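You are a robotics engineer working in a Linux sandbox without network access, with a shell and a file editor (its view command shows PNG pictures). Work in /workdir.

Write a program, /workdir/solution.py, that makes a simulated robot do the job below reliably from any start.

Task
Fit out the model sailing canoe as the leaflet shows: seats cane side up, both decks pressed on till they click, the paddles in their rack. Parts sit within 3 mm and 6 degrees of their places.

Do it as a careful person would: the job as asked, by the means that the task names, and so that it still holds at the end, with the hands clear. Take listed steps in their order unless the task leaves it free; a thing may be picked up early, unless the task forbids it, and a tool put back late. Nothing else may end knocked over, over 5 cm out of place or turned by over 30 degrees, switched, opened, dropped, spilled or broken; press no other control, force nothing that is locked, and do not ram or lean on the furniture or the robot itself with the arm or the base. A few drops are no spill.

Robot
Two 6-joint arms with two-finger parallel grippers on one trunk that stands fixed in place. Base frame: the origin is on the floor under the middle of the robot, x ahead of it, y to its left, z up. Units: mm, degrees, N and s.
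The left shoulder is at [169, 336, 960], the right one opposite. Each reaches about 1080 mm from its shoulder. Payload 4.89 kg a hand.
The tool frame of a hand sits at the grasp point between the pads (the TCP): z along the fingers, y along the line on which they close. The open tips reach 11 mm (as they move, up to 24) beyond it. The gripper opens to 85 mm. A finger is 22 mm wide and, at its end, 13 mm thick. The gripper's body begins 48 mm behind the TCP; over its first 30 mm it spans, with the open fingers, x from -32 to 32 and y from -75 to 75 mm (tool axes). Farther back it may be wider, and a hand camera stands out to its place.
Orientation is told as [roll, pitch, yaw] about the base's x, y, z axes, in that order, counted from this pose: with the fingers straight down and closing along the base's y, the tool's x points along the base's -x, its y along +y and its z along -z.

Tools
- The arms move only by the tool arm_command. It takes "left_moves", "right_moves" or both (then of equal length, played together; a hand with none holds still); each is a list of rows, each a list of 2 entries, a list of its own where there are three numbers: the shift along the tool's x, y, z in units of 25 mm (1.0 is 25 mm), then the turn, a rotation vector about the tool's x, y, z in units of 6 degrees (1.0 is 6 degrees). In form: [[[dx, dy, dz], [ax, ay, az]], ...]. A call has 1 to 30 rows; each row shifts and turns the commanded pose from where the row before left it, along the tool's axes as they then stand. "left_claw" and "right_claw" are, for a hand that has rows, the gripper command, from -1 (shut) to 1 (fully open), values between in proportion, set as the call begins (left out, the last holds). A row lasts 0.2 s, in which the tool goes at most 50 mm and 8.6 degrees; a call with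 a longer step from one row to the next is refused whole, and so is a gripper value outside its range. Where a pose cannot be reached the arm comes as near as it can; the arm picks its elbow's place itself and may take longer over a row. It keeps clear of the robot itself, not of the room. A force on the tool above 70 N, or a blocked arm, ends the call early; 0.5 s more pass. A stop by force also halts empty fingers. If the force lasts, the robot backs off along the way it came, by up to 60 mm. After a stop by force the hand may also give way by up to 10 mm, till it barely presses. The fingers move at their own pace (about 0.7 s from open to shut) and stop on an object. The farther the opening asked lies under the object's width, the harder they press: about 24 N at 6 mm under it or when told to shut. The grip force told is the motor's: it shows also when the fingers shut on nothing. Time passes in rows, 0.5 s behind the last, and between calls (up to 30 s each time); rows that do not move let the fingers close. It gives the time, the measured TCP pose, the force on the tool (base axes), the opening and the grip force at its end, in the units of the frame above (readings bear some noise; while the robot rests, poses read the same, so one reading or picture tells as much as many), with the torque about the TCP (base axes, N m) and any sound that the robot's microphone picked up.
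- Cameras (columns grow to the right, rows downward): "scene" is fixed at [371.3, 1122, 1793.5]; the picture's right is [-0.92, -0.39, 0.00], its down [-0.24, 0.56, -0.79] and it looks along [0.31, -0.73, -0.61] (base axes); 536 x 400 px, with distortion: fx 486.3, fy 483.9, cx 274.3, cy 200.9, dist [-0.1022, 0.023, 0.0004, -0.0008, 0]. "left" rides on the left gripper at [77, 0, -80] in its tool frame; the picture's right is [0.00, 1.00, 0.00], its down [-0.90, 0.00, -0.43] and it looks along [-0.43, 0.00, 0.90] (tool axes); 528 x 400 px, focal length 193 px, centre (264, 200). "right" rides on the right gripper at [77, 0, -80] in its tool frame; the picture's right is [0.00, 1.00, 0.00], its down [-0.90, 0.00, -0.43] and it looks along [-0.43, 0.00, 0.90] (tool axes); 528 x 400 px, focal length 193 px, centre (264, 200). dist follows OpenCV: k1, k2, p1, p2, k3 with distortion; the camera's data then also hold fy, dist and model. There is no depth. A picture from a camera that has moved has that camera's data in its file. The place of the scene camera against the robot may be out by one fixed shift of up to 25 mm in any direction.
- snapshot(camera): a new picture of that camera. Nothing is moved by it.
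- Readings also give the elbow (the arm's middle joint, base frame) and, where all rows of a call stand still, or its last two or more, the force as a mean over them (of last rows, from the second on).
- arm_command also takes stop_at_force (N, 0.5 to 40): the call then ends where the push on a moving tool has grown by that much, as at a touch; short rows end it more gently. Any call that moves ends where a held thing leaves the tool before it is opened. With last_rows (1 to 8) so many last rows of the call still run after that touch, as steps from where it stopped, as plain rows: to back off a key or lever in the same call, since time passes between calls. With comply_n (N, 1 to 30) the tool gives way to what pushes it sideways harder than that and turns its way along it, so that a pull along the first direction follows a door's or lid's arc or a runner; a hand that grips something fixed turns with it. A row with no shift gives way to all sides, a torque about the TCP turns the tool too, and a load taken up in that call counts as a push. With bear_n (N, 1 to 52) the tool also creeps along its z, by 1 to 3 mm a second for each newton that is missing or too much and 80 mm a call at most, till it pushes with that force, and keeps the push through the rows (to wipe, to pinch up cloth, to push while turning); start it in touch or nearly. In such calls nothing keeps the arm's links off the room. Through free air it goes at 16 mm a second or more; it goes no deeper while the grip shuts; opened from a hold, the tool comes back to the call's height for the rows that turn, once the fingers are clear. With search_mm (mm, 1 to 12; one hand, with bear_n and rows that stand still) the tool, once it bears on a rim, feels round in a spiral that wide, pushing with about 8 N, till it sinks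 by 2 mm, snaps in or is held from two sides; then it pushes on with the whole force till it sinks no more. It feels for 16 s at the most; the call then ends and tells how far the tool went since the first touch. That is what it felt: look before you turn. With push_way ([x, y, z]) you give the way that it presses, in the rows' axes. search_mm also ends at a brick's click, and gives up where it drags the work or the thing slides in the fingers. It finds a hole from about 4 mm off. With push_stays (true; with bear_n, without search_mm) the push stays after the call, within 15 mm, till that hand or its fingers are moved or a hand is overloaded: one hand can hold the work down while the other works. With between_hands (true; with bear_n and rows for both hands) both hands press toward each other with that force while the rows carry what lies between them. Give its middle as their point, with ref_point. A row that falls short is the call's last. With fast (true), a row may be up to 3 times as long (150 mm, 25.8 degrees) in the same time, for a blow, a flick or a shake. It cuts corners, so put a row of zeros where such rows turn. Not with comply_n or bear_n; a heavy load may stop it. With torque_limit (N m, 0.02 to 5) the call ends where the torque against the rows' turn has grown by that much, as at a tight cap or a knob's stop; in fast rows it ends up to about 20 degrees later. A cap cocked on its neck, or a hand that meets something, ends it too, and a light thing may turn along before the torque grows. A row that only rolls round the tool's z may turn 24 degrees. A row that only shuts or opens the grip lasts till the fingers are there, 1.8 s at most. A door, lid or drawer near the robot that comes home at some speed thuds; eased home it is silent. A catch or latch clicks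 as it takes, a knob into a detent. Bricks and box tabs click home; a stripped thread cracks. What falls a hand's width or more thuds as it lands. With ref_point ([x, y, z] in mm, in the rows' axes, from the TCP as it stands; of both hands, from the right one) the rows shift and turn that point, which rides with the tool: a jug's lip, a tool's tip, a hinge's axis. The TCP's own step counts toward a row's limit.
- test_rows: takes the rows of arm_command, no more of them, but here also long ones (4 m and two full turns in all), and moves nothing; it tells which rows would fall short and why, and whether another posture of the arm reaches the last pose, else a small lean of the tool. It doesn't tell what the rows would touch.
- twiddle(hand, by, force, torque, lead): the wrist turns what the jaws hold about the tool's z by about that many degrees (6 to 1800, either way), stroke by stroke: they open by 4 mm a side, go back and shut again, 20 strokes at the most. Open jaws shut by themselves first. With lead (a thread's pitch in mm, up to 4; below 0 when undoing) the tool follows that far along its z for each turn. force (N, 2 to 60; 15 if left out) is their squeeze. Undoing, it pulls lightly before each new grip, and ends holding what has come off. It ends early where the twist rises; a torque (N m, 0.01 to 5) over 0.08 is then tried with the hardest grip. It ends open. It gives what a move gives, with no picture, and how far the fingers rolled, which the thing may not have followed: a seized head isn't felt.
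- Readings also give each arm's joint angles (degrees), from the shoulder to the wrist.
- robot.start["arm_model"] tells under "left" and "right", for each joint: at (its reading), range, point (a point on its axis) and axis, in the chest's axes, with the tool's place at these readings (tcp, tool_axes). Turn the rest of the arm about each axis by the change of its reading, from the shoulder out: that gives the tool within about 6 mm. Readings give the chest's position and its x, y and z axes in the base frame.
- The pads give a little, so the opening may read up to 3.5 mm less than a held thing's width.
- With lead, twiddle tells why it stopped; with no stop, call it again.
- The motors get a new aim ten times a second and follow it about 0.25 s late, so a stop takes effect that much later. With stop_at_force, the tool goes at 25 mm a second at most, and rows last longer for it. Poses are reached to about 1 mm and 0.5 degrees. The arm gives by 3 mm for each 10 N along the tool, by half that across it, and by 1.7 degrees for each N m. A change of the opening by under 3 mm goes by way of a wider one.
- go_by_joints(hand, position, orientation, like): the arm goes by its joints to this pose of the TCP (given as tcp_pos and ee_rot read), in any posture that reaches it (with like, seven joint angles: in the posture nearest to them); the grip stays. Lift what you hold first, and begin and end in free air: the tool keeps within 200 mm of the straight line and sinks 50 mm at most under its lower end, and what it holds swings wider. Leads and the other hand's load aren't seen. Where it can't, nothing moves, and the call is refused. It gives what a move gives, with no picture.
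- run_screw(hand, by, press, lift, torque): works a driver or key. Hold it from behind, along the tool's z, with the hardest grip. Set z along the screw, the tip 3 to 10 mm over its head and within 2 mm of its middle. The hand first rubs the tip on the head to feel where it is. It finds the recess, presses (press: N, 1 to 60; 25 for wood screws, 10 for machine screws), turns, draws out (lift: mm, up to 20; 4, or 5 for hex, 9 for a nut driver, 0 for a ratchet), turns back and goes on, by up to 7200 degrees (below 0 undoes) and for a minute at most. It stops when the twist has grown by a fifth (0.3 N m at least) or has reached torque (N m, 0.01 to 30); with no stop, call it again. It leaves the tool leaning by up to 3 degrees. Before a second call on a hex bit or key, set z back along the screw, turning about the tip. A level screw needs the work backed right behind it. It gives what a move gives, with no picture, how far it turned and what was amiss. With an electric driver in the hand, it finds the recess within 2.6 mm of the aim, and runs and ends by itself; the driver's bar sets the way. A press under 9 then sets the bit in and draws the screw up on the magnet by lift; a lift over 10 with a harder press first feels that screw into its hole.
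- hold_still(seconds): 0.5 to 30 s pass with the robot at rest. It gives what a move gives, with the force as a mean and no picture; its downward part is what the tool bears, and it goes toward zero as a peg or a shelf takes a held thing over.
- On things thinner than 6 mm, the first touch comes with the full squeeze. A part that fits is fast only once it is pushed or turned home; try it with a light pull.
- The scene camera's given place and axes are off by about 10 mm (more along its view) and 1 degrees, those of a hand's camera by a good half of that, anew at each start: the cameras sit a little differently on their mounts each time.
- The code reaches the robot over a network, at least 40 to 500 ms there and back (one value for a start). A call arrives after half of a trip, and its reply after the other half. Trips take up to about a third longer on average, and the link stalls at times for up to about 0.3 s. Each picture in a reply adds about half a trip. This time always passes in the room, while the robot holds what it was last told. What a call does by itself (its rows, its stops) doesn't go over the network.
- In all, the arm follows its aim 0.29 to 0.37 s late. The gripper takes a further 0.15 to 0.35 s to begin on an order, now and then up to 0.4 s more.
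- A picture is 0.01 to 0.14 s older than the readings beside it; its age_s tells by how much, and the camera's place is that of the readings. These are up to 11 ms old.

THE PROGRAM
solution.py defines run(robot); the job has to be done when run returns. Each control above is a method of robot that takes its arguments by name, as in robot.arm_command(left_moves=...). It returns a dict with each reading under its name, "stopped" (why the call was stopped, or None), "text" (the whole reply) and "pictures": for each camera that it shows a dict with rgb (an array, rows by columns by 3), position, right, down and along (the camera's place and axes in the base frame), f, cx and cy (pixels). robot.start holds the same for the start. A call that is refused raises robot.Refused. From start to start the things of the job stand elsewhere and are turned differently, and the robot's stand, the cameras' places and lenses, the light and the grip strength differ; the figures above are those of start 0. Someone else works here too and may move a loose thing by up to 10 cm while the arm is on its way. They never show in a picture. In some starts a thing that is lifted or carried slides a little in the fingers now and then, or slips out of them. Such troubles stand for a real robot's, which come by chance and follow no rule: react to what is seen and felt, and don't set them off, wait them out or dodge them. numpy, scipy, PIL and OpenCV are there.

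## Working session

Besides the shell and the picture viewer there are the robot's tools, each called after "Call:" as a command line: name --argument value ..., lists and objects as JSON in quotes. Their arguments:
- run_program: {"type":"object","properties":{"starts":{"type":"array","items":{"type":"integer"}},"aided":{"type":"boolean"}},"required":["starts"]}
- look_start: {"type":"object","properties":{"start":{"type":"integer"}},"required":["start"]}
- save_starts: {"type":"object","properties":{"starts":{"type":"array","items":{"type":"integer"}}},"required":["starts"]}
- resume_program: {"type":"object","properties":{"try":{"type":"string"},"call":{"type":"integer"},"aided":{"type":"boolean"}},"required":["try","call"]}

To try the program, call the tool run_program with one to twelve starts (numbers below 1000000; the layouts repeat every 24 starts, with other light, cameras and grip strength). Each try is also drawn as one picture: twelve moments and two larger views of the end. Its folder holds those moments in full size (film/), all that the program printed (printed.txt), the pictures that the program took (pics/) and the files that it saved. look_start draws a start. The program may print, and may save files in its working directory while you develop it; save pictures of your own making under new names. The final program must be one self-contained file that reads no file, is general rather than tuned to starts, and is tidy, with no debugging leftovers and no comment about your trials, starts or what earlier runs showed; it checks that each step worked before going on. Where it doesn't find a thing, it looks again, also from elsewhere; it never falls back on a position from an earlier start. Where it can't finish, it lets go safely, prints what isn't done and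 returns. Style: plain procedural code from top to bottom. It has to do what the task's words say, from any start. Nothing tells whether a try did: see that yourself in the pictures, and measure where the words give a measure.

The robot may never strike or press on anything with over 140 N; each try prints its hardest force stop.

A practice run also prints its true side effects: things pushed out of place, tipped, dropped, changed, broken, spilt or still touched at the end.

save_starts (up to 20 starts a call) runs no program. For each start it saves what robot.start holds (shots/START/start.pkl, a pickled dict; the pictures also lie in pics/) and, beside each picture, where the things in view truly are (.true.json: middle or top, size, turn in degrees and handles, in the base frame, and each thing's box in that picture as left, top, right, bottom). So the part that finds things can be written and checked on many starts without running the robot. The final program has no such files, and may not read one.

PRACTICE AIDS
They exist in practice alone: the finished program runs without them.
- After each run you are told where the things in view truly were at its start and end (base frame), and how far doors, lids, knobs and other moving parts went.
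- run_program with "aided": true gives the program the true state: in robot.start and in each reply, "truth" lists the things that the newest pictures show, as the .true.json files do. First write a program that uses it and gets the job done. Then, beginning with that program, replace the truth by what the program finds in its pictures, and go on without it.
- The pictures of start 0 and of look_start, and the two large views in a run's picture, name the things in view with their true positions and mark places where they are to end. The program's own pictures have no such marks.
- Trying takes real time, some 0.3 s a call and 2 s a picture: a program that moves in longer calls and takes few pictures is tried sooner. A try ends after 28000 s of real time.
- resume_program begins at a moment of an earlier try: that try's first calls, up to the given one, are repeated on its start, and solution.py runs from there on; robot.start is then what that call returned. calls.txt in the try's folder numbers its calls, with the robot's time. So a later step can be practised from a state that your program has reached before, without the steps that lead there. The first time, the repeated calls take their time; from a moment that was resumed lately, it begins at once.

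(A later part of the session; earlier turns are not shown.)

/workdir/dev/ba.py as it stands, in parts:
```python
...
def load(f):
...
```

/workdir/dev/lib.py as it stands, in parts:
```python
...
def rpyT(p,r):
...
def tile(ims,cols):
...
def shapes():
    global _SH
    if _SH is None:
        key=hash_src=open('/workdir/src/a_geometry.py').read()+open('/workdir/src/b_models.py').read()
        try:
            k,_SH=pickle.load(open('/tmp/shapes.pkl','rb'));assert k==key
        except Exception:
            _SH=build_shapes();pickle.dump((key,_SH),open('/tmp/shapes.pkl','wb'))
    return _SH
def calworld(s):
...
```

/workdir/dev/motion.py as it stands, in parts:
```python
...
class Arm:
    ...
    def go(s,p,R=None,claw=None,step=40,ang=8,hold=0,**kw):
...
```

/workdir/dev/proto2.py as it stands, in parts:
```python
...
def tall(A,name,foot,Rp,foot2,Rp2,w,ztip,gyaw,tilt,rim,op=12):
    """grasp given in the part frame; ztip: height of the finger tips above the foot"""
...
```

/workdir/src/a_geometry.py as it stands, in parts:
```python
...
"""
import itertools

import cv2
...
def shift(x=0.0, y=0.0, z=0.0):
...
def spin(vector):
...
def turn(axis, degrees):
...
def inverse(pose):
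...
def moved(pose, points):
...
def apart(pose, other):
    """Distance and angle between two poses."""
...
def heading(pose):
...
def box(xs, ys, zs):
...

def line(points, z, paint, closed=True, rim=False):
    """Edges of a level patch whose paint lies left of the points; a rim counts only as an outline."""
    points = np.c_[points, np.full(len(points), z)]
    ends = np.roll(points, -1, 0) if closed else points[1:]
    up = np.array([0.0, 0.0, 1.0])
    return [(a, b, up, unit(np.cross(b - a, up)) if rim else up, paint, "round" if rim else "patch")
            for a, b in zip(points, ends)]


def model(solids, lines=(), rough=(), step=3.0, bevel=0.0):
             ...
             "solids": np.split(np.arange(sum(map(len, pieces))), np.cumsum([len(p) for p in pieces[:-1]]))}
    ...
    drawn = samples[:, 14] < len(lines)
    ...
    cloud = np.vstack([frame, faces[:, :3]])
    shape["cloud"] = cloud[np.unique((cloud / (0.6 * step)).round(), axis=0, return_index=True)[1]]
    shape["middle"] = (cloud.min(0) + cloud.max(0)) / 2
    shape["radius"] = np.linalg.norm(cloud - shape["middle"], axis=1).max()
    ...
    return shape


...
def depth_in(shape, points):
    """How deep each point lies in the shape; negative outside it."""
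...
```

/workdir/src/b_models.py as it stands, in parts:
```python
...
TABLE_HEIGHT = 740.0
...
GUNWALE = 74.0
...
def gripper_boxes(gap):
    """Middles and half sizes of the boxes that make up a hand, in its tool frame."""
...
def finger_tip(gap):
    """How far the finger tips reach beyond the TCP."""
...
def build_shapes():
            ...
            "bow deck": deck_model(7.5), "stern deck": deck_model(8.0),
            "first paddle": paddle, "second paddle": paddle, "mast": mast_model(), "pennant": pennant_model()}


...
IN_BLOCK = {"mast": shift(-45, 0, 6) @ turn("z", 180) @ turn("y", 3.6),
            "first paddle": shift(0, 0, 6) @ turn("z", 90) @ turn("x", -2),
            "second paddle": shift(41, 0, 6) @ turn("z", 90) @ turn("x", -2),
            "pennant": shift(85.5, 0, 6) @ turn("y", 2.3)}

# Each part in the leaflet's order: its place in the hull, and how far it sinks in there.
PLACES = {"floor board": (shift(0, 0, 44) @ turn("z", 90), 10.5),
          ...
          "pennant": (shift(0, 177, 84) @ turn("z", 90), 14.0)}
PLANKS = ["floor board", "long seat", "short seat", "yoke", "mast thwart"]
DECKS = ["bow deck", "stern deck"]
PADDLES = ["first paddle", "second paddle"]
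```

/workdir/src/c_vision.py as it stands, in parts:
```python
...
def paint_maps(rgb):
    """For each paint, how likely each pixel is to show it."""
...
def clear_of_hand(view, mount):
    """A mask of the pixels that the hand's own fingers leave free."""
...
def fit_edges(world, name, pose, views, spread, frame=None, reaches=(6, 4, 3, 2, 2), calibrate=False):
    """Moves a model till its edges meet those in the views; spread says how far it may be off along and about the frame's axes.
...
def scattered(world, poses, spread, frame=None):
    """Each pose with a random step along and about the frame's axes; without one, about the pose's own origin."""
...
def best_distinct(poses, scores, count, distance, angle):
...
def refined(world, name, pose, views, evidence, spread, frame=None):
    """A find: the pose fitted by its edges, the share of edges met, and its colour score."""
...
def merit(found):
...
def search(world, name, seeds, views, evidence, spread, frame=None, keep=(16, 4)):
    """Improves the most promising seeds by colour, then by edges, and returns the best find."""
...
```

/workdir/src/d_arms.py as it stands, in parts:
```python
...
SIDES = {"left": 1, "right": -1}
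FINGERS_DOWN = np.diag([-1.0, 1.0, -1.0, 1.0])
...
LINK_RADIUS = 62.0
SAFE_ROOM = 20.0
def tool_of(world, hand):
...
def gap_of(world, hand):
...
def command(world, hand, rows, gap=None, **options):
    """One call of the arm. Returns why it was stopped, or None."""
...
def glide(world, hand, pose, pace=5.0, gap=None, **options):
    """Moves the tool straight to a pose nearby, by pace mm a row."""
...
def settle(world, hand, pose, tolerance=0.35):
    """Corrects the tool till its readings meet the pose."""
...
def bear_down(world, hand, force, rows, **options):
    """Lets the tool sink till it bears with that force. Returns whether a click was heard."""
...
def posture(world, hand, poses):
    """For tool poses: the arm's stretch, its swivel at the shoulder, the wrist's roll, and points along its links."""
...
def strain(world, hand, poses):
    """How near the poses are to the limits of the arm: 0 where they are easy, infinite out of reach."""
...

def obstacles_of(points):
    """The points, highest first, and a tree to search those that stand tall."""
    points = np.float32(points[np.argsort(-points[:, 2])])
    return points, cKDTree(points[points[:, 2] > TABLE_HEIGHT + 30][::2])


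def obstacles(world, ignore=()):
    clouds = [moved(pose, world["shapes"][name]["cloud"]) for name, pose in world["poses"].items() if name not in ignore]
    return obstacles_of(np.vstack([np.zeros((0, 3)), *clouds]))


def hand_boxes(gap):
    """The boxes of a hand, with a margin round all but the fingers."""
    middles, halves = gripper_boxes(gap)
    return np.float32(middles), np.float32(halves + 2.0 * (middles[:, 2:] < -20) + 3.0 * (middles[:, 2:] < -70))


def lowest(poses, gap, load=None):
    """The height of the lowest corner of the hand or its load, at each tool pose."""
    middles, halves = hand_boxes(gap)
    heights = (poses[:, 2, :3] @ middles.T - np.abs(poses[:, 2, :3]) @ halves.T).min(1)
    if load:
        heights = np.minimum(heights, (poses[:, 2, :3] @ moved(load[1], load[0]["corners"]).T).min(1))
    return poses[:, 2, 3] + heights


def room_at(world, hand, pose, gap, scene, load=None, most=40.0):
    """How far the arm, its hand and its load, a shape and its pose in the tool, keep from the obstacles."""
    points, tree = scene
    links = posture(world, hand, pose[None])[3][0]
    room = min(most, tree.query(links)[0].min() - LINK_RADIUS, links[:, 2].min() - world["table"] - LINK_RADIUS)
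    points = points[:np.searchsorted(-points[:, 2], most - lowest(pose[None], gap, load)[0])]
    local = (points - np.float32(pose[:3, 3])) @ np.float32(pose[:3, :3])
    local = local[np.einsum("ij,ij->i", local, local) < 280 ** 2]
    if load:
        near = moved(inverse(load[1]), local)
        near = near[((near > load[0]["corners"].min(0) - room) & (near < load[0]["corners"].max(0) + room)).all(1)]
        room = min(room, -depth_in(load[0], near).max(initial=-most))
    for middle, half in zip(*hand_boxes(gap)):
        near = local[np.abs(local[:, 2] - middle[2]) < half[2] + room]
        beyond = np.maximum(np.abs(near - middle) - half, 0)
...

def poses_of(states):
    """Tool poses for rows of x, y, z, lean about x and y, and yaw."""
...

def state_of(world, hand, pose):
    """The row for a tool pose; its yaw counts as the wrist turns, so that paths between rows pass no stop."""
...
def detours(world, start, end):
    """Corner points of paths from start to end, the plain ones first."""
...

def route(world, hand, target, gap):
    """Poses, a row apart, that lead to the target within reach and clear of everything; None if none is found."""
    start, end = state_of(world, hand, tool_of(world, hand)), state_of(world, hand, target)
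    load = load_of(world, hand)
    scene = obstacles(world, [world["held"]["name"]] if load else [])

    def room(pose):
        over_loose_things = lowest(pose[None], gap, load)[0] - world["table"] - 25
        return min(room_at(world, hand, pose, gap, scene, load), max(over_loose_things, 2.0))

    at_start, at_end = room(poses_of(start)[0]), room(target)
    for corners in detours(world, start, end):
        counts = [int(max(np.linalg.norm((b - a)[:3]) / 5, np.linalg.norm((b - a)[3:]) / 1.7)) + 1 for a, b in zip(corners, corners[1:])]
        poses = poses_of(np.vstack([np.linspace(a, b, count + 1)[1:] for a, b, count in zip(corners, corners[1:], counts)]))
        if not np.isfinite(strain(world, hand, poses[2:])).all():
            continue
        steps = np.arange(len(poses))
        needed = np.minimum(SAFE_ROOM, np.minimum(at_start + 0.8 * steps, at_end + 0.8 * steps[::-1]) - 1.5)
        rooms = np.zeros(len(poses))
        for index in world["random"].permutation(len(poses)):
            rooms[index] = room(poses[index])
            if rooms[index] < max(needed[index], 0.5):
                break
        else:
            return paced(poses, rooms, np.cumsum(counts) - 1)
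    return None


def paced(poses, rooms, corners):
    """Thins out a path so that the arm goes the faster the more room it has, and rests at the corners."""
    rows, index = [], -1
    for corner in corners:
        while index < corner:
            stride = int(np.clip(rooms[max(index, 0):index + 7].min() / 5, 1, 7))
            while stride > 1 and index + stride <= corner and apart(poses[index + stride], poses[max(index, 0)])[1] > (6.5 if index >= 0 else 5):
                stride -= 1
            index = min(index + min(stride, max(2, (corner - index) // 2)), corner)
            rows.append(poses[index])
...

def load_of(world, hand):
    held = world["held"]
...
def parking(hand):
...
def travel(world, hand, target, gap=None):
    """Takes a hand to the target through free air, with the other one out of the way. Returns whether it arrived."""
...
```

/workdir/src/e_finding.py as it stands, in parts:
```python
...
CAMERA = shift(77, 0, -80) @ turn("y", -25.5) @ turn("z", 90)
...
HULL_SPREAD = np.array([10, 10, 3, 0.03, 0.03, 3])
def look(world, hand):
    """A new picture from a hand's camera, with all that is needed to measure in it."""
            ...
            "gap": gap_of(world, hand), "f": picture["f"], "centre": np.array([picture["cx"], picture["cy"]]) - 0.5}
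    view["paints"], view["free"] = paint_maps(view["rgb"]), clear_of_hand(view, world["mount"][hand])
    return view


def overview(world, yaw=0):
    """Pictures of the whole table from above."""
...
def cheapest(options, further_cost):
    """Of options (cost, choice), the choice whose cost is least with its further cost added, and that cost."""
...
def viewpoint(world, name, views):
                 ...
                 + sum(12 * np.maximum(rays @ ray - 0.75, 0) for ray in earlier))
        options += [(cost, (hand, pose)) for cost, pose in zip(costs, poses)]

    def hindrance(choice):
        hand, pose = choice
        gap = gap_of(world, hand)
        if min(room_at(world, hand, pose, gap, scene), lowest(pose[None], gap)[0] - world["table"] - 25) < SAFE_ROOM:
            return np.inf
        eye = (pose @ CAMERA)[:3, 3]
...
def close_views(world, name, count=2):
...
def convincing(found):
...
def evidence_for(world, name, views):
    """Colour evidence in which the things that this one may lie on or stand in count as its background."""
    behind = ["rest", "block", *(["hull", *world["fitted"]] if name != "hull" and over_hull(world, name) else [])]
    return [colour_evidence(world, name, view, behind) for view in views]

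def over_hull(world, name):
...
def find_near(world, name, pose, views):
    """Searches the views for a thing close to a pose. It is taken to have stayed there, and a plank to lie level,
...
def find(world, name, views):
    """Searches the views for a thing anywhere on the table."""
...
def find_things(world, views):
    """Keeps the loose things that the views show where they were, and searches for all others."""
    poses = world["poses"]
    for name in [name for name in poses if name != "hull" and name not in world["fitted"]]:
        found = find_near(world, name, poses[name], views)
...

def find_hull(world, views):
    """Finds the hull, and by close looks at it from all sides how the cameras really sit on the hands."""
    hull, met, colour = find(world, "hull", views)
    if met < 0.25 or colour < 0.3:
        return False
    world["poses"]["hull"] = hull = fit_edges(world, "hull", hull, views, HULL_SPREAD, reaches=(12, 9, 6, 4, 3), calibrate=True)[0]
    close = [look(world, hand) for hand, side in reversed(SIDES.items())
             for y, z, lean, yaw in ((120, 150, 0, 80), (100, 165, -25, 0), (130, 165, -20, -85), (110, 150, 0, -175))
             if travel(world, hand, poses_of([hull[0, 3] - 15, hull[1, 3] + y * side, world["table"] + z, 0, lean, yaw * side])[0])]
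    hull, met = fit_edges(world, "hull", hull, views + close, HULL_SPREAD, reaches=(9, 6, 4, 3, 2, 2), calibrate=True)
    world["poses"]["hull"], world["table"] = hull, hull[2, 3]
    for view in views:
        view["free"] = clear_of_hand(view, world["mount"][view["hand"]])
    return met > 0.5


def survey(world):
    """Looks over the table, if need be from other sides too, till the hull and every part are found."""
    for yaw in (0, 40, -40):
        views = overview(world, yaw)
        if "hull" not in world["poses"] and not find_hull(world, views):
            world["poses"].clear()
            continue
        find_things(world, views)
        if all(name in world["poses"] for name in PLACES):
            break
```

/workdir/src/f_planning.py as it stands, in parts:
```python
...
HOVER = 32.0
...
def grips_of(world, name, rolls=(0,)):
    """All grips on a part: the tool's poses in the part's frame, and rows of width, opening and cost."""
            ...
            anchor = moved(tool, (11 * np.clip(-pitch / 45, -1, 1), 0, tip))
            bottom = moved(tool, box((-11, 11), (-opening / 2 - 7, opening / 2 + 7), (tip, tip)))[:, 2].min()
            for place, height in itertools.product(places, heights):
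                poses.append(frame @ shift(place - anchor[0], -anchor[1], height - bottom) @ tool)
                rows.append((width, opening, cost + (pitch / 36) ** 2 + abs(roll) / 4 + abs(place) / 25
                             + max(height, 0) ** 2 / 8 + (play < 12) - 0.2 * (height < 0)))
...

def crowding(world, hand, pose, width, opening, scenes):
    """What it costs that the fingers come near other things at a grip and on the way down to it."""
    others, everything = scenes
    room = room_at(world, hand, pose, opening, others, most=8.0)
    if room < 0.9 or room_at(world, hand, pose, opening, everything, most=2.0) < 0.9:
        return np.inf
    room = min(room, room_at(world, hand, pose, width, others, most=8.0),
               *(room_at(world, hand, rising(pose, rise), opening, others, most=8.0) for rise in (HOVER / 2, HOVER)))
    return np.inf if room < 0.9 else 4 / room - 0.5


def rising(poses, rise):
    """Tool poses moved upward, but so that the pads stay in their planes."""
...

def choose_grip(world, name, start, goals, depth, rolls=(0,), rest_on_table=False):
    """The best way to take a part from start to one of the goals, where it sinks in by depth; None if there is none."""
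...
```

```bash
cd /workdir && python3 - <<'EOF'
p='/workdir/src/b_models.py'
s=open(p).read()
old=s[s.index("# Each part in the leaflet"):s.index('PLANKS = [')]
new='''# Each part in the leaflet's order: what it goes on, its pose there, and how far it sinks in.
PLACES = {"floor board": ("hull", shift(0, 0, 44) @ turn("z", 90), 10.5),
          "short seat": ("hull", shift(0, 112, 73), 5.0),
          "yoke": ("hull", shift(0, 0, 73), 5.0),
          "long seat": ("hull", shift(0, -58, 73), 5.0),
          "mast thwart": ("hull", shift(0, -118, 73), 5.0),
          "bow deck": ("hull", shift(0, -177, GUNWALE) @ turn("z", -90), 4.5),
          "stern deck": ("hull", shift(0, 177, GUNWALE) @ turn("z", 90), 4.5),
          "aft paddle": ("hull", shift(82, 112, 20.5) @ turn("z", 90), 15.0),
          "fore paddle": ("hull", shift(82, 48, 20.5) @ turn("z", 90), 15.0),
          "mast": ("hull", shift(0, -118, 40) @ turn("z", 90), 37.0),
          "pennant": ("stern deck", shift(0, 0, 10), 14.0)}
'''
s=s.replace(old,new).replace("first paddle","fore paddle").replace("second paddle","aft paddle")
open(p,'w').write(s)
import pickle
PP=pickle.load(open('/workdir/dev/poses.pkl','rb'))
PP=[{k.replace("first paddle","fore paddle").replace("second paddle","aft paddle"):v for k,v in P.items()} for P in PP]
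pickle.dump(PP,open('/workdir/dev/poses.pkl','wb'))

p='/workdir/src/e_finding.py'
s=open(p).read()
s=s.replace('''    behind = ["rest", "block", *(["hull", *world["fitted"]] if name != "hull" and over_hull(world, name) else [])]
''','''    behind = ["rest", "block"]
    if world["held"] and world["held"]["name"] == name:
        behind = list(world["poses"])
    elif name != "hull" and over_hull(world, name):
        behind = ["hull", *world["fitted"]]
''')
s=s.replace('''    view["paints"], view["free"] = paint_maps(view["rgb"]), clear_of_hand(view, world["mount"][hand])
''','''    view["paints"], view["free"] = paint_maps(view["rgb"]), clear_of_hand(view, world["mount"][hand])
    if world["held"]:
        world["poses"][world["held"]["name"]] = tool_of(world, world["held"]["hand"]) @ world["held"]["pose"]
''')
s=s.replace('''    for name in [name for name in poses if name != "hull" and name not in world["fitted"]]:''','''    for name in [name for name in poses if name not in ("hull", *world["fitted"], world["held"] and world["held"]["name"])]:''')
old=s[s.index('def find_hull('):]
new='''def find_hull(world, views):
    """Finds the hull, and by close looks at it from all sides how the cameras really sit on the hands."""
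    poses, before = world["poses"], world["poses"].get("hull")
    if before is not None and fit_edges(world, "hull", before, views, HULL_SPREAD / 30, reaches=(2, 2))[1] > 0.5:
        return True
    fitted = {name: inverse(before) @ poses.pop(name) for name in world["fitted"]}
    hull, met, colour = find(world, "hull", views)
    if met > 0.25 and colour > 0.2:
        hull, met = fit_edges(world, "hull", hull, views, HULL_SPREAD, reaches=(12, 9, 6, 4, 3), calibrate=before is None)
        poses["hull"] = hull
    if "hull" in poses and before is None:
        close = [look(world, hand) for hand, side in reversed(SIDES.items())
                 for y, z, lean, yaw in ((120, 150, 0, 80), (100, 165, -25, 0), (130, 165, -20, -85), (110, 150, 0, -175))
                 if travel(world, hand, poses_of([hull[0, 3] - 15, hull[1, 3] + y * side, world["table"] + z, 0, lean, yaw * side])[0])]
        poses["hull"], met = fit_edges(world, "hull", hull, views + close, HULL_SPREAD, reaches=(9, 6, 4, 3, 2, 2), calibrate=True)
        world["table"] = poses["hull"][2, 3]
        if met < 0.5:
            del poses["hull"]
    poses.update({name: poses["hull"] @ pose for name, pose in fitted.items()})
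    return "hull" in poses


def survey(world):
    """Looks over the table, if need be from other sides too, till the hull and every part are found."""
    for yaw in (0, 40, -40):
        views = overview(world, yaw)
        if find_hull(world, views):
            find_things(world, views)
            if all(name in world["poses"] for name in PLACES):
                break


def locate(world, name):
    """Looks closely at a part; if it isn't where it was, searches the table for it. Returns the pictures that show it."""
    for attempt in range(3):
        if attempt or name not in world["poses"]:
            survey(world)
        if name not in world["poses"]:
            break
        views = close_views(world, name, 2 + attempt)
        found = find_near(world, name, world["poses"][name], views)
        if convincing(found):
            world["poses"][name] = found[0]
            return views
    return []
'''
s=s.replace(old,new)
open(p,'w').write(s)

p='/workdir/src/f_planning.py'
s=open(p).read()
s=s.replace('''            bottom = moved(tool, box((-11, 11), (-opening / 2 - 7, opening / 2 + 7), (tip, tip)))[:, 2].min()
            for place, height in itertools.product(places, heights):
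                poses.append''','''            bottom = moved(tool, box((-11, 11), (-opening / 2 - 7, opening / 2 + 7), (tip, tip)))[:, 2].min()
            higher_tip = (opening / 2 + 7 + width / 2) * np.sin(np.radians(abs(roll)))
            for place, height in itertools.product(places, [height for height in heights if height + higher_tip < 6.5]):
                poses.append''')
old=s[s.index('def choose_grip('):]
new='''def choose_grip(world, name, start, goals, depth, rolls=(0,)):
    """The best way to take a part from start to one of the goals, where it sinks in by depth; None if there is none."""
    grips, rows = grips_of(world, name, rolls)
    scenes = obstacles(world, [name]), obstacles_of(moved(start, world["shapes"][name]["cloud"]))
    picks, options, at_start = start @ grips, [], {}

    def over_table(poses):
        heights = np.zeros(len(poses))
        for width, opening in np.unique(rows[:, :2], axis=0):
            same = (rows[:, :2] == (width, opening)).all(1)
            heights[same] = np.minimum(lowest(poses[same], width), lowest(poses[same], opening))
        return heights - world["table"]

    def further_cost(choice):
        hand, index, goal = choice
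        width, opening, _ = rows[index]
        if (hand, index) not in at_start:
            at_start[hand, index] = crowding(world, hand, picks[index], width, opening, scenes)
        if at_start[hand, index] == np.inf:
            return np.inf
        return at_start[hand, index] + crowding(world, hand, goal @ grips[index], width, min(width + 8, opening), scenes[:1])

    for goal in goals:
        places = goal @ grips
        common = np.where(over_table(picks) > 0.7, rows[:, 2] + np.maximum(1 - over_table(places), 0) / 3, np.inf)
        for hand in SIDES:
            costs = common + sum(strain(world, hand, poses) / 2 for poses in (picks, rising(picks, HOVER), places, shift(z=depth + 25) @ places))
            options += [(costs[index], (hand, index, goal)) for index in np.flatnonzero(np.isfinite(costs))]
    choice, cost = cheapest(options, further_cost)
    return choice and {"hand": choice[0], "grip": grips[choice[1]], "width": rows[choice[1], 0],
                       "opening": rows[choice[1], 1], "goal": choice[2], "cost": cost}


def goals_of(world, name):
    support, place, _ = PLACES[name]
    return [world["poses"][support] @ place @ turn("z", angle) for angle in ((0, 180) if name in PLANKS + PADDLES else (0,))]


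def plan_fitting(world, name, start):
    return choose_grip(world, name, start, goals_of(world, name), PLACES[name][2])


def free_spots(world, name):
    """Poses in which a flat part would lie on the table beside the hull with room all round, the handiest first."""
    corners, hull = world["shapes"][name]["corners"], world["poses"]["hull"]
    points = obstacles(world, [name])[0]
    tree, outline = cKDTree(points[:, :2]), world["shapes"][name]["cloud"][::20]
    spots = []
    for x, y, yaw in itertools.product(range(0, 281, 20), range(-340, 341, 20), range(0, 360, 30)):
        pose = shift(hull[0, 3] + x, hull[1, 3] + y, world["table"] - corners[:, 2].min()) @ turn("z", yaw)
        room = tree.query(moved(pose, outline)[:, :2], distance_upper_bound=50)[0].min()
        if room > 22:
            spots.append((abs(x - 150) / 100 + abs(y) / 150 + 60 / min(room, 50), pose))
    if not spots:
        return []
    return list(best_distinct(np.array([pose for _, pose in spots]), -np.array([cost for cost, _ in spots]), 30, 70, 20))


def plan_shifting(world, name):
    """A way to lay a flat part on a free spot from which it can be fitted; None if there is none."""
    spots = free_spots(world, name) if name not in IN_BLOCK else []
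    while spots:
        plan = choose_grip(world, name, world["poses"][name], spots[:10], 0, rolls=(0, -4, 4, -8, 8))
        if plan and plan_fitting(world, name, plan["goal"]):
            return plan
        spots = [spot for spot in spots if spot is not plan["goal"]] if plan else spots[10:]
    return None


def lying_on(world, name):
    """The loose part that lies on this one, or None."""
    corners = world["shapes"][name]["corners"]
    low, high = corners.min(0), corners.max(0)
    for other in PLANKS + DECKS:
        if other in world["poses"] and other not in (name, *world["fitted"]):
            points = moved(inverse(world["poses"][name]) @ world["poses"][other], world["shapes"][other]["cloud"])
            if ((points > (low[0] + 2, low[1] + 2, high[2])) & (points < high + (-2, -2, 8))).all(1).any():
                return other
    return None
'''
s=s.replace(old,new)
old=s[s.index('def crowding('):s.index('def rising')]
new='''def crowding(world, hand, pose, width, opening, scenes):
    """What it costs that the hand comes near other things, the first scene, at a grip and on the way down to it.
    The open hand must also keep off the second scene, the part itself."""
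    room = 8.0
    for where, gap in ((pose, opening), (pose, width), (rising(pose, HOVER / 2), opening), (rising(pose, HOVER), opening)):
        room = room_at(world, hand, where, gap, scenes[0], most=room)
        if room < 0.9:
            return np.inf
    return 4 / room - 0.5 if room_at(world, hand, pose, opening, scenes[-1], most=1.0) >= 0.9 else np.inf


'''
s=s.replace(old,new)
open(p,'w').write(s)
EOF
cat > src/g_job.py <<'EOF'


# ---------------------------------------------------------------- moving parts

SLIGHTLY = np.array([1, 1, 0.4, 0.5, 0.5, 1.5])
JUST_TAKEN = np.array([1.0, 0.5, 0.5, 0.7, 1.0, 0.7])
CARRIED = np.array([0.3, 0.2, 0.2, 0.15, 0.25, 0.2])
SLID = np.array([4, 0.3, 4, 0.4, 7, 0.6])


def still_held(world):
    """Whether the fingers still close on the part; if not, it is no longer known where it is."""
    held = world["held"]
    if held and gap_of(world, held["hand"]) < held["width"] - 2.5:
        world["poses"].pop(held["name"], None)
        world["held"] = None
    return world["held"] is not None


def measure_grip(world, spread):
    """Looks how the held part sits in the fingers. Returns the picture."""
    held = world["held"]
    view, name = look(world, held["hand"]), held["name"]
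    pads, evidence = view["tool"] @ shift(z=finger_tip(view["gap"]) - 5), evidence_for(world, name, [view])
    found = refined(world, name, world["poses"][name], [view], evidence, spread, pads)
    seeds = scattered(world, np.tile(world["poses"][name], (400, 1, 1)), SLID, pads)
    slid = search(world, name, seeds, [view], evidence, SLID / 2, pads, keep=(5, 3))
    world["poses"][name] = slid[0] if merit(slid) > merit(found) + 0.2 else found[0]
    held["pose"] = inverse(view["tool"]) @ world["poses"][name]
    return view


def let_go(world):
    """Opens the fingers a little and lifts them off the part."""
    held, world["held"] = world["held"], None
    tool = tool_of(world, held["hand"])
    world["poses"][held["name"]] = tool @ held["pose"]
    command(world, held["hand"], [STILL] * 4, min(held["width"] + 8, held["opening"]))
    glide(world, held["hand"], rising(tool, HOVER), 4)


def take(world, name, plan, views):
    """Grips a part as planned and lifts it. Returns whether it is held."""
    hand = plan["hand"]
    if not travel(world, hand, rising(world["poses"][name] @ plan["grip"], HOVER), plan["opening"]):
        return False
    view = look(world, hand)
    if merit(refined(world, name, world["poses"][name], [view], evidence_for(world, name, [view]), SLIGHTLY)) < 0.55:
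        return False
    pose = world["poses"][name] = fit_edges(world, name, world["poses"][name], [*views, view], SLIGHTLY, reaches=(3, 2, 2))[0]
    target = pose @ plan["grip"]
    target[2, 3] += max(0, world["table"] + 1 - lowest(target[None], plan["width"])[0])
    settle(world, hand, rising(target, HOVER - 8), 0.7)
    if not glide(world, hand, target, 3, stop_at_force=4) or not settle(world, hand, target):
        glide(world, hand, rising(target, HOVER))
        return False
    command(world, hand, [STILL] * 4, 0)
    world["held"] = {"name": name, "hand": hand, "pose": inverse(target) @ pose, "width": plan["width"], "opening": plan["opening"], "from": pose}
    if abs(gap_of(world, hand) - plan["width"]) > 2.5 or not glide(world, hand, rising(target, HOVER), 4, stop_at_force=10):
        if still_held(world):
            let_go(world)
        else:
            glide(world, hand, rising(target, HOVER), gap=plan["opening"])
        return False
    measure_grip(world, JUST_TAKEN)
    return still_held(world)


def set_down(world, goal):
    """Lowers the held part to a pose on the table, or as near to it as the fingers allow, and lets go."""
    held = world["held"]
    target = goal @ inverse(held["pose"])
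    target[2, 3] += max(0, world["table"] + 1 - lowest(target[None], held["width"], load_of(world, held["hand"]))[0])
    travel(world, held["hand"], rising(target, HOVER))
    if still_held(world):
        glide(world, held["hand"], target, 2.5, stop_at_force=3)
    if still_held(world):
        let_go(world)


def aim(world, place):
    """Looks at the held part and at what it goes on. Returns the tool's pose with the part in its place, or None."""
    view, support = measure_grip(world, CARRIED), PLACES[world["held"]["name"]][0]
    seen, met = fit_edges(world, support, world["poses"][support], [view], [0.4, 0.4, 0.15, 0.03, 0.03, 0.1], reaches=(3, 2, 2))
    return seen @ place @ inverse(world["held"]["pose"]) if met > 0.25 else None


def press_home(world, seat):
    """Lowers the held part till it bears, and feels for its place if it stays up. Returns whether it went home."""
    hand, name = world["held"]["hand"], world["held"]["name"]
    rows = int(12 + PLACES[name][2] / 2.5)
    for force, count, options in ((3, rows, {}), (5, 5, {"search_mm": 2}), (12 if name in DECKS else 4, rows, {})):
        clicked = bear_down(world, hand, force, count, **options)
        if not still_held(world):
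            return False
        if clicked if name in DECKS else tool_of(world, hand)[2, 3] < seat[2, 3] + 1.3:
            return True
    return False


def insert(world, goal):
    """Carries the held part to its place and sets it in. Returns whether it went home."""
    held = world["held"]
    hand, (support, _, depth) = held["hand"], PLACES[held["name"]]
    place = inverse(world["poses"][support]) @ goal
    for _ in range(3):
        seat = world["poses"][support] @ place @ inverse(held["pose"])
        if not travel(world, hand, shift(z=depth + 22) @ seat) or not still_held(world):
            break
        for height in (depth + 3, depth + 2):
            seat = aim(world, place)
            if seat is None or not settle(world, hand, shift(z=height) @ seat, 0.25) or not still_held(world):
                break
        else:
            if press_home(world, seat):
                let_go(world)
                return True
        if not still_held(world):
            break
        if seat is None:
            survey(world)
        else:
            glide(world, hand, shift(z=depth + 22) @ seat, 3, stop_at_force=10)
    if still_held(world):
        set_down(world, held["from"])
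    return False


# ---------------------------------------------------------------- the job

def in_place(world, name, pose):
    """Whether a part at that pose sits in its place; tall parts may lean in their holes, and decks must have clicked."""
    most_distance, most_angle = (2.5, 5.5) if name in IN_BLOCK or name in DECKS else (1.6, 4)
    gaps = [apart(pose, goal) for goal in goals_of(world, name)]
    return any(distance < most_distance and angle < most_angle for distance, angle in gaps) and (name not in DECKS or name in world["clicked"])


def fit_part(world, name):
    """Brings a part to its place, by way of a free spot if it can't be gripped well where it lies."""
    for _ in range(8):
        views = locate(world, name)
        if not views:
            break
        if in_place(world, name, world["poses"][name]):
            world["fitted"].append(name)
            return True
        part = lying_on(world, name) or name
        plan = plan_fitting(world, name, world["poses"][name]) if part == name else None
        if plan:
            if take(world, name, plan, views) and insert(world, plan["goal"]) and name in DECKS:
                world["clicked"].append(name)
            continue
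        views = views if part == name else locate(world, part)
        plan = views and plan_shifting(world, part)
        if plan and take(world, part, plan, views):
            set_down(world, plan["goal"])
    return False


def check_canoe(world):
    """Looks the canoe over; a part that no longer seems to be in its place doesn't count as fitted."""
    views = close_views(world, "hull")
    for name in list(world["fitted"]):
        pose, met = fit_edges(world, name, world["poses"][name], views, SLIGHTLY)
        if met < 0.3 or not in_place(world, name, pose):
            world["fitted"].remove(name)


def run(robot):
    world = {"robot": robot, "reading": robot.start, "chest": np.array(robot.start["chest position"]), "table": TABLE_HEIGHT,
             "random": np.random.default_rng(0), "shapes": build_shapes(), "mount": {hand: np.eye(4) for hand in SIDES},
             "poses": {}, "held": None, "fitted": [], "clicked": []}
    survey(world)
    if "hull" in world["poses"] and all(fit_part(world, name) for name in PLACES):
        check_canoe(world)
        all(name in world["fitted"] or fit_part(world, name) for name in PLACES)
    for hand in SIDES:
        travel(world, hand, parking(hand))
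    missing = [name for name in PLACES if name not in world["fitted"]]
    print("Not fitted: " + ", ".join(missing) if missing else "The canoe is fitted out.")
EOF
cat > dev/p2.py <<'EOF'
from lib import *
import lib
from multiprocessing import Pool
shapes();PP=pickle.load(open('poses.pkl','rb'))
class Fake:
    def __init__(s,st):
        s.T={h:rpyT(st[h+'_tcp_pos'],st[h+'_ee_rot']) for h in SIDES};s.g={h:85. for h in SIDES};s.rows=0;s.calls=0
    def read(s):
        r={'stopped':None,'text':''}
        for h in SIDES:
            r[h+'_tcp_pos']=s.T[h][:3,3].tolist();r[h+'_ee_rot']=Rotation.from_matrix((s.T[h]@FINGERS_DOWN)[:3,:3]).as_euler('xyz',degrees=True);r[h+'_finger_gap']=s.g[h]
        return r
    def arm_command(s,**k):
        s.calls+=1
        for h in SIDES:
            for d,a in k.get(h+'_moves',[]):
                assert np.linalg.norm(d)<=2 and np.linalg.norm(a)*6<=8.6,(d,a)
                s.T[h]=s.T[h]@shift(*np.array(d)*25)@spin(np.array(a)*6);s.rows+=1
            if h+'_claw' in k: s.g[h]=(k[h+'_claw']+1)*42.5
        return s.read()
def one(s):
    w=calworld(s);w['poses']=dict(PP[s]);w.update(chest=np.array([0,0,960.]),held=None,fitted=[]);o=[];t=time.time()
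    R=w['robot']=Fake(pickle.load(open('/workdir/shots/%d/start.pkl'%s,'rb')));w['reading']=R.read()
    lib.look=lambda w,h:dict(hand=h,told=tool_of(w,h)@CAMERA)
    if len(lib.overview(w))<8:o.append('**overview')
    def views(n):
        if len(lib.close_views(w,n))<2:o.append('**views '+n)
    def move(n,p,depth):
        h=p['hand'];T=w['poses'][n]@p['grip']
        if not travel(w,h,rising(T,HOVER),p['opening']): o.append('**to '+n)
        R.T[h]=rising(T,HOVER);R.g[h]=p['width'];w['reading']=R.read();w['held']=dict(name=n,hand=h,pose=inverse(p['grip']))
        if not travel(w,h,shift(z=depth)@p['goal']@p['grip']): o.append('**carry '+n)
        w['held']=None;w['poses'][n]=p['goal'];R.T[h]=rising(p['goal']@p['grip'],HOVER);R.g[h]=min(p['width']+8,p['opening']);w['reading']=R.read()
    for n in PLACES:
        for k in range(3):
            views(n);m=lying_on(w,n) or n
            p=plan_fitting(w,n,w['poses'][n]) if m==n else None
            if p:
                move(n,p,PLACES[n][2]+22);w['fitted'].append(n)
                if p['cost']>4:o.append('%s %.1f'%(n,p['cost']))
                break
            t0=time.time();p=plan_shifting(w,m)
            if not p: o.append('**noshift '+m);break
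            o.append('shift %s %.1f w%.0f (%.0fs)'%(m,p['cost'],p['width'],time.time()-t0));move(m,p,HOVER)
        w['poses'][n]=goals_of(w,n)[0];views(n)
    views('hull')
    return '%d %.0fs rows %d calls %d '%(s,time.time()-t,R.rows,R.calls)+' | '.join(o)
with Pool(2) as p:
    for r in p.imap(one,map(int,sys.argv[1:])): print(r,flush=True)
EOF
cd dev; export OMP_NUM_THREADS=1 OPENBLAS_NUM_THREADS=1; python3 p2.py $(seq 0 23)
```

```text
0 83s rows 2245 calls 121 shift short seat 4.5 w63 (6s)
1 68s rows 2158 calls 113 
2 121s rows 2216 calls 119 shift mast thwart 1.7 w20 (40s)
3 94s rows 2239 calls 116 shift short seat 1.7 w26 (24s)
4 59s rows 2047 calls 106 
5 58s rows 2013 calls 107 
6 64s rows 2000 calls 107 **to floor board | **carry floor board
7 52s rows 2083 calls 107 
8 49s rows 2008 calls 107 
9 61s rows 2004 calls 107 
10 59s rows 2099 calls 111 
11 58s rows 2075 calls 109 
12 62s rows 2056 calls 110 mast thwart 4.3
13 55s rows 2149 calls 109 
14 93s rows 2254 calls 120 shift mast thwart 4.0 w61 (5s)
15 59s rows 2193 calls 113 bow deck 5.0
Still running in the background as job /tmp/bash_jobs.1000/43e5724c325b (pid 3589).
```

```bash
sleep 45; cat /tmp/bash_jobs.1000/43e5724c325b/stdout | tail -8; kill -- -$(cat /tmp/bash_jobs.1000/43e5724c325b/pid); cd /workdir/dev; export OMP_NUM_THREADS=1 OPENBLAS_NUM_THREADS=1; sed -e 's/^with Pool(2) as p:/import cProfile,pstats;cProfile.run("print(one(int(sys.argv[1])))","\/tmp\/prof");pstats.Stats("\/tmp\/prof").sort_stats("cumtime").print_stats(28)/' -e '/p.imap/d' p2.py > p2prof.py; python3 p2prof.py 4 | cut -c1-150
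```

```text
9 61s rows 2004 calls 107 
10 59s rows 2099 calls 111 
11 58s rows 2075 calls 109 
12 62s rows 2056 calls 110 mast thwart 4.3
13 55s rows 2149 calls 109 
14 93s rows 2254 calls 120 shift mast thwart 4.0 w61 (5s)
15 59s rows 2193 calls 113 bow deck 5.0
16 60s rows 2145 calls 110 floor board 6.8
4 61s rows 2047 calls 106 
Mon Dec 21 11:22:35 2026    /tmp/prof

         9610231 function calls (9610213 primitive calls) in 60.793 seconds

   Ordered by: cumulative time
   List reduced from 295 to 28 due to restriction <28>

   ncalls  tottime  percall  cumtime  percall filename:lineno(function)
        1    0.000    0.000   60.793   60.793 {built-in method builtins.exec}
        1    0.000    0.000   60.793   60.793 <string>:1(<module>)
        1    0.001    0.001   60.793   60.793 /workdir/dev/p2prof.py:21(one)
     9975   26.019    0.003   47.862    0.005 /workdir/src/d_arms.py:119(room_at)
       76    0.037    0.000   43.099    0.567 /workdir/src/d_arms.py:224(travel)
       86    0.112    0.001   42.114    0.490 /workdir/src/d_arms.py:173(route)
     8030    0.093    0.000   38.467    0.005 /workdir/src/d_arms.py:179(room)
       23    0.000    0.000   33.804    1.470 /workdir/dev/p2prof.py:26(views)
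       23    0.024    0.001   33.803    1.470 /workdir/src/e_finding.py:73(close_views)
       11    0.001    0.000   16.258    1.478 /workdir/dev/p2prof.py:28(move)
       57    0.007    0.000   15.451    0.271 /workdir/src/e_finding.py:31(cheapest)
    10579    3.097    0.000   10.009    0.001 /workdir/src/d_arms.py:67(posture)
       46    0.037    0.001    9.039    0.196 /workdir/src/e_finding.py:43(viewpoint)
       11    0.005    0.000    8.591    0.781 /workdir/src/f_planning.py:101(plan_fitting)
       11    0.018    0.002    8.584    0.780 /workdir/src/f_planning.py:63(choose_grip)
      956    0.080    0.000    8.120    0.008 /workdir/src/e_finding.py:61(hindrance)
      172    0.007    0.000    7.310    0.043 /workdir/src/f_planning.py:76(further_cost)
      269    0.011    0.000    7.303    0.027 /workdir/src/f_planning.py:43(crowding)
    29152    1.185    0.000    5.834    0.000 /workdir/src/d_arms.py:104(hand_boxes)
    19177    0.729    0.000    4.836    0.000 /workdir/src/d_arms.py:110(lowest)
    29152    1.426    0.000    4.649    0.000 /workdir/src/b_models.py:106(gripper_boxes)
     8106    1.067    0.000    3.622    0.000 /workdir/src/a_geometry.py:168(hidden_by)
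   189525    3.392    0.000    3.392    0.000 {built-in method numpy._core._multiarray_umath.c_einsum}
   392198    2.742    0.000    2.742    0.000 {method 'reduce' of 'numpy.ufunc' objects}
        1    0.000    0.000    2.125    2.125 /workdir/src/e_finding.py:25(overview)
```

```bash
cd /workdir && python3 - <<'EOF'
p='/workdir/src/d_arms.py'
s=open(p).read()
old=s[s.index('def obstacles_of('):s.index('def poses_of')]
new='''def obstacles_of(points):
    """The points, highest first, and a tree to search those that stand tall."""
    points = np.float32(points[np.argsort(-points[:, 2])])
    return np.ascontiguousarray(points.T), cKDTree(points[points[:, 2] > TABLE_HEIGHT + 30])


def obstacles(world, ignore=(), cloud="coarse cloud"):
    clouds = [moved(pose, world["shapes"][name][cloud]) for name, pose in world["poses"].items() if name not in ignore]
    return obstacles_of(np.vstack([np.zeros((0, 3)), *clouds]))


@functools.lru_cache(maxsize=None)
def hand_boxes(gap):
    """The boxes of a hand, with a margin round all but the fingers."""
    middles, halves = gripper_boxes(gap)
    return np.float32(middles), np.float32(halves + 2.0 * (middles[:, 2:] < -20) + 3.0 * (middles[:, 2:] < -70))


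def lowest(poses, gap, load=None):
    """The height of the lowest corner of the hand or its load, at each tool pose."""
    middles, halves = hand_boxes(gap)
    heights = (poses[:, 2, :3] @ middles.T - np.abs(poses[:, 2, :3]) @ halves.T).min(1)
    if load:
        heights = np.minimum(heights, (poses[:, 2, :3] @ moved(load[1], load[0]["corners"]).T).min(1))
    return poses[:, 2, 3] + heights


def arm_room(world, hand, poses, scene):
    """How far the links of the arm keep from the obstacles and the table, at each tool pose."""
    links = posture(world, hand, poses)[3]
    return np.minimum(scene[1].query(links, distance_upper_bound=LINK_RADIUS + 50)[0], links[..., 2] - world["table"]).min(1) - LINK_RADIUS


def within(points, low, high):
    """Which of the points, given as rows of x, y and z, lie in a box."""
    return ((points > np.float32(low)[:, None]) & (points < np.float32(high)[:, None])).all(0)


def hand_room(pose, gap, scene, load=None, room=35.0):
    """How far a hand and its load, a shape and its pose in the tool, keep from the obstacles; no more than room."""
    points = scene[0][:, scene[0][2] > lowest(pose[None], gap, load)[0] - room]
    points = np.float32(pose[:3, :3].T) @ (points - np.float32(pose[:3, 3:]))
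    if load:
        corners = moved(load[1], load[0]["corners"])
        near = points[:, within(points, corners.min(0) - room, corners.max(0) + room)].T
        room = min(room, -depth_in(load[0], moved(inverse(load[1]), near)).max(initial=-room))
    middles, halves = hand_boxes(gap)
    for group in (middles[:, 2] > -20, (middles[:, 2] <= -20) & (middles[:, 2] > -70), middles[:, 2] <= -70):
        near = points[:, within(points, (middles - halves)[group].min(0) - room, (middles + halves)[group].max(0) + room)]
        beyond = np.maximum(np.abs(near - middles[group, :, None]) - halves[group, :, None], 0)
        room = min(room, np.sqrt((beyond ** 2).sum(1).min(initial=room ** 2)))
    return room


def open_room(world, hand, poses, gap, scene, load=None):
    """The room that the arm's links have, and that the hand has above whatever may lie about on the table."""
    return np.minimum(arm_room(world, hand, poses, scene), np.maximum(lowest(poses, gap, load) - world["table"] - 25, 2))


'''
s=s.replace(old,new)
old=s[s.index('def route('):s.index('def paced')]
new='''def route(world, hand, target, gap):
    """Poses, a row apart, that lead to the target within reach and clear of everything; None if none is found."""
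    ends = np.array([tool_of(world, hand), target])
    load = load_of(world, hand)
    scene = obstacles(world, [world["held"]["name"]] if load else [])
    at_start, at_end = np.minimum(open_room(world, hand, ends, gap, scene, load), [hand_room(pose, gap, scene, load) for pose in ends])
    for corners in detours(world, *(state_of(world, hand, pose) for pose in ends)):
        counts = [int(max(np.linalg.norm((b - a)[:3]) / 5, np.linalg.norm((b - a)[3:]) / 1.3)) + 1 for a, b in zip(corners, corners[1:])]
        poses = poses_of(np.vstack([np.linspace(a, b, count + 1)[1:] for a, b, count in zip(corners, corners[1:], counts)]))
        steps = np.arange(len(poses))
        needed = np.clip(np.minimum(at_start + 0.6 * steps, at_end + 0.6 * steps[::-1]) - 2.5, 0.5, SAFE_ROOM)
        rooms = open_room(world, hand, poses, gap, scene, load)
        if (rooms < needed).any() or not np.isfinite(strain(world, hand, poses[2:])).all():
            continue
        for index in world["random"].permutation(steps[::2]):
            rooms[index] = hand_room(poses[index], gap, scene, load, min(rooms[index], 35))
            if rooms[index] < needed[index]:
                break
        else:
            return paced(poses, rooms, np.cumsum(counts) - 1)
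    return None


def paced(poses, rooms, corners):
    """Thins out a path so that the arm goes the faster the more room it has, and slows down for the corners."""
    rows, index = [], -1
    for corner in corners:
        while index < corner:
            stride = int(np.clip(rooms[max(index, 0):index + 8].min() / 4, 1, 7))
            while apart(poses[min(index + stride, corner)], poses[max(index, 0)])[1] > (6.6 if index >= 0 else 4):
                stride -= 1
            index = min(index + min(stride, max(3, (corner - index + 1) // 2)), corner)
            rows.append(poses[index])
    return rows


'''
s=s[:s.index('def route(')]+new+s[s.index('def load_of'):]
open(p,'w').write(s)

p='/workdir/src/a_geometry.py'
s=open(p).read()
s=s.replace("import itertools\n","import functools\nimport itertools\n")
s=s.replace('''    shape["cloud"] = cloud[np.unique((cloud / (0.6 * step)).round(), axis=0, return_index=True)[1]]
''','''    shape["cloud"], shape["coarse cloud"] = thinned(cloud, 0.6 * step), thinned(cloud, 5.0)
''')
s=s.replace('''def line(points''','''def thinned(points, cell):
    return points[np.unique((points / cell).round(), axis=0, return_index=True)[1]]


def line(points''')
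open(p,'w').write(s)

p='/workdir/src/e_finding.py'
s=open(p).read()
s=s.replace('''        options += [(cost, (hand, pose)) for cost, pose in zip(costs, poses)]
''','''        roomy = open_room(world, hand, poses, gap_of(world, hand), scene) > SAFE_ROOM
        options += [(cost, (hand, pose)) for cost, pose in zip(costs[roomy], poses[roomy])]
''')
s=s.replace('''        gap = gap_of(world, hand)
        if min(room_at(world, hand, pose, gap, scene), lowest(pose[None], gap)[0] - world["table"] - 25) < SAFE_ROOM:
''','''        if hand_room(pose, gap_of(world, hand), scene, room=SAFE_ROOM) < SAFE_ROOM - 1:
''')
open(p,'w').write(s)

p='/workdir/src/f_planning.py'
s=open(p).read()
old=s[s.index('def crowding('):s.index('def rising')]
new='''def crowding(pose, width, opening, scene):
    """What it costs that the hand comes near the obstacles, at a grip and on the way down to it."""
    room = 8.0
    for where, gap in ((pose, opening), (pose, width), (rising(pose, HOVER / 2), opening), (rising(pose, HOVER), opening)):
        room = hand_room(where, gap, scene, room=room)
        if room < 0.9:
            return np.inf
    return 4 / room - 0.5


'''
s=s.replace(old,new)
old=s[s.index('def choose_grip('):s.index('def goals_of')]
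new='''def choose_grip(world, name, start, goals, depth, rolls=(0,)):
    """The best way to take a part from start to one of the goals, where it sinks in by depth; None if there is none."""
    grips, rows = grips_of(world, name, rolls)
    coarse, points = obstacles(world, [name]), obstacles(world, [name], "cloud")[0].T
    itself = obstacles_of(moved(start, world["shapes"][name]["cloud"]))
    picks, options = start @ grips, []

    @functools.lru_cache(maxsize=None)
    def scene_at(x, y):
        return obstacles_of(points[np.hypot(points[:, 0] - x, points[:, 1] - y) < 100 + 1.5 * (points[:, 2] - world["table"])])

    @functools.lru_cache(maxsize=None)
    def cost_at_start(index):
        width, opening, _ = rows[index]
        if hand_room(picks[index], opening, itself, room=1.0) < 0.9:
            return np.inf
        return crowding(picks[index], width, opening, scene_at(*start[:2, 3]))

    def further_cost(choice):
        hand, index, goal = choice
        width, opening, _ = rows[index]
        if cost_at_start(index) == np.inf:
            return np.inf
        poses = np.array([picks[index], goal @ grips[index]])
        if arm_room(world, hand, np.vstack([poses, rising(poses, HOVER)]), coarse).min() < 8:
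            return np.inf
        return cost_at_start(index) + crowding(poses[1], width, min(width + 8, opening), scene_at(*goal[:2, 3]))

    def over_table(poses):
        heights = np.zeros(len(poses))
        for width, opening in np.unique(rows[:, :2], axis=0):
            same = (rows[:, :2] == (width, opening)).all(1)
            heights[same] = np.minimum(lowest(poses[same], width), lowest(poses[same], opening))
        return heights - world["table"]

    for hand in SIDES:
        taking = rows[:, 2] + (strain(world, hand, picks) + strain(world, hand, rising(picks, HOVER))) / 2
        taking[over_table(picks) < 0.7] = np.inf
        for goal in goals if np.isfinite(taking).any() else []:
            places = goal @ grips
            costs = (taking + (strain(world, hand, places) + strain(world, hand, shift(z=depth + 25) @ places)) / 2
                     + np.maximum(1 - over_table(places), 0) / 3)
            options += [(costs[index], (hand, index, goal)) for index in np.flatnonzero(np.isfinite(costs))]
    choice, cost = cheapest(options, further_cost)
    return choice and {"hand": choice[0], "grip": grips[choice[1]], "width": rows[choice[1], 0],
                       "opening": rows[choice[1], 1], "goal": choice[2], "cost": cost}


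'''
s=s.replace(old,new)
old=s[s.index('def free_spots('):s.index('def lying_on')]
new='''def free_spots(world, name):
    """Poses in which a flat part would lie on the table beside the hull with room all round, the handiest first."""
    shape, hull = world["shapes"][name], world["poses"]["hull"]
    x, y, yaw = np.array(list(itertools.product(range(0, 281, 20), range(-340, 341, 20), range(0, 360, 30)))).T
    spots = poses_of(np.c_[x, y, 0 * x, 0 * x, 0 * x, yaw]) @ FINGERS_DOWN
    spots[:, :3, 3] += (*hull[:2, 3], world["table"] - shape["corners"][:, 2].min())
    outlines = thinned(shape["cloud"][:, :2], 14) @ spots[:, :2, :2].transpose(0, 2, 1) + spots[:, None, :2, 3]
    rooms = cKDTree(obstacles(world, [name])[0][:2].T).query(outlines, distance_upper_bound=50)[0].min(1).clip(1, 50)
    costs = np.where(rooms > 25, np.abs(x - 150) / 100 + np.abs(y) / 150 + 60 / rooms, np.inf)
    return list(best_distinct(spots, -costs, 36, 70, 20))


def plan_shifting(world, name):
    """A way to lay a flat part on a free spot from which it can be fitted; None if there is none."""
    spots = free_spots(world, name) if name not in IN_BLOCK else []
    for rolls in ((0,), (-4, 4, -8, 8)):
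        left = spots
        while left:
            plan = choose_grip(world, name, world["poses"][name], left[:12], 0, rolls)
            if plan and plan_fitting(world, name, plan["goal"]):
                return plan
            left = [spot for spot in left if spot is not plan["goal"]] if plan else left[12:]
    return None


'''
s=s.replace(old,new)
open(p,'w').write(s)
EOF
cd dev; export OMP_NUM_THREADS=1 OPENBLAS_NUM_THREADS=1; timeout 500 python3 p2.py 4 6 17 23 2 18 20 0
```

```text
4 16s rows 1584 calls 93 
6 25s rows 1585 calls 92 **to floor board | **carry floor board
17 18s rows 1732 calls 101 **noshift floor board | shift mast thwart 3.1 w61 (1s)
23 21s rows 1853 calls 101 shift floor board 5.0 w26 (2s) | short seat 4.8
2 20s rows 1815 calls 103 shift mast thwart 1.7 w20 (4s)
18 18s rows 1775 calls 101 shift mast thwart 4.8 w61 (1s)
20 15s rows 1688 calls 98 shift mast thwart 3.6 w61 (1s)
0 16s rows 1801 calls 100 shift short seat 4.5 w63 (1s)
```

```bash
cd /workdir/dev; export OMP_NUM_THREADS=1 OPENBLAS_NUM_THREADS=1; cat > p3.py <<'EOF'
from lib import *
import lib
PP=pickle.load(open('poses.pkl','rb'))
for s in (6,17,21,23):
    w=calworld(s);w['poses']=dict(PP[s]);w.update(chest=np.array([0,0,960.]),held=None,fitted=[]);n='floor board'
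    T=w['poses'][n];print(s,T[:3,3],heading(T),'block',w['poses']['block'][:3,3],heading(w['poses']['block']),'mast',w['poses']['mast'][:3,3])
    p=plan_fitting(w,n,T) or plan_shifting(w,n)
    sc=obstacles(w)
    if p:
        P=np.array([T@p['grip'],rising(T@p['grip'],HOVER)]);print(p['hand'],p['cost'],state_of(w,p['hand'],P[0]),posture(w,p['hand'],P)[0],arm_room(w,p['hand'],P,sc),[hand_room(x,p['opening'],sc) for x in P])
    for rolls in ((0,),(-4,4),(-8,8)):
        g,rows=grips_of(w,n,rolls);pk=T@g
        for h in SIDES:
            st=np.maximum(posture(w,h,pk)[0],posture(w,h,rising(pk,HOVER))[0]);ok=np.isfinite(strain(w,h,rising(pk,HOVER)))
            ar=arm_room(w,h,pk,sc)
            if ok.any(): print('  ',rolls,h,'min stretch %.0f'%st.min(),ok.sum(),(ok&(ar>8)).sum(),sum(crowding(pk[i],*rows[i,:2],obstacles(w,[n]))<99 for i in np.flatnonzero(ok&(ar>8))[:200]))
            else: print('  ',rolls,h,'min stretch %.0f'%st.min())
EOF
python3 p3.py
```

```text
6 [1005.77 -345.68  744.98] 56.4342619430931 block [ 898.56 -340.92  740.3 ] -89.41053382596282 mast [ 897.69 -296.11  745.92]
right 2.9319375131567895 [1002.94 -349.02  769.24   19.49  -14.28 -123.31] [776.28 776.79] [ 30.74 178.53] [np.float32(5.9999895), np.float32(9.891838)]
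   (0,) left min stretch 1100
   (0,) right min stretch 714 500 480 86
   (-4, 4) left min stretch 1081
   (-4, 4) right min stretch 705 882 822 56
   (-8, 8) left min stretch 1063
   (-8, 8) right min stretch 697 372 316 66
17 [ 986.76 -200.51  744.9 ] 101.40112996358667 block [ 868.5  -219.41  740.33] -97.39939311829438 mast [ 873.94 -175.16  745.49]
   (0,) left min stretch 864
   (0,) right min stretch 846
   (-4, 4) left min stretch 856
   (-4, 4) right min stretch 825
   (-8, 8) left min stretch 849
   (-8, 8) right min stretch 807 96 90 90
21 [ 951.03 -188.98  744.97] -68.24392200366363 block [ 850.47 -313.31  739.95] -94.54440244137594 mast [ 853.51 -268.61  745.29]
right 13.653654132443064 [ 933.87 -146.54  770.25  -33.16  -13.67  111.6 ] [804.49 804.89] [25.79 39.93] [np.float32(2.1200857), np.float32(17.663336)]
   (0,) left min stretch 800 16 4 2
   (0,) right min stretch 802 444 92 32
   (-4, 4) left min stretch 794 42 14 7
   (-4, 4) right min stretch 784 770 204 78
   (-8, 8) left min stretch 789 24 6 6
   (-8, 8) right min stretch 767 396 88 41
23 [971.12 -88.52 745.07] -71.34966132842167 block [ 928.79 -341.58  740.45] -116.26740000258215 mast [ 948.02 -301.44  746.11]
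left 5.000525302623006 [952.01 -32.99 767.84 -33.59 -12.14 -71.64] [799.85 798.86] [125.09 157.09] [np.float32(5.9999695), np.float32(25.92304)]
   (0,) left min stretch 783 72 72 50
   (0,) right min stretch 859
   (-4, 4) left min stretch 775 132 132 97
   (-4, 4) right min stretch 838
   (-8, 8) left min stretch 769 66 66 54
   (-8, 8) right min stretch 820
```

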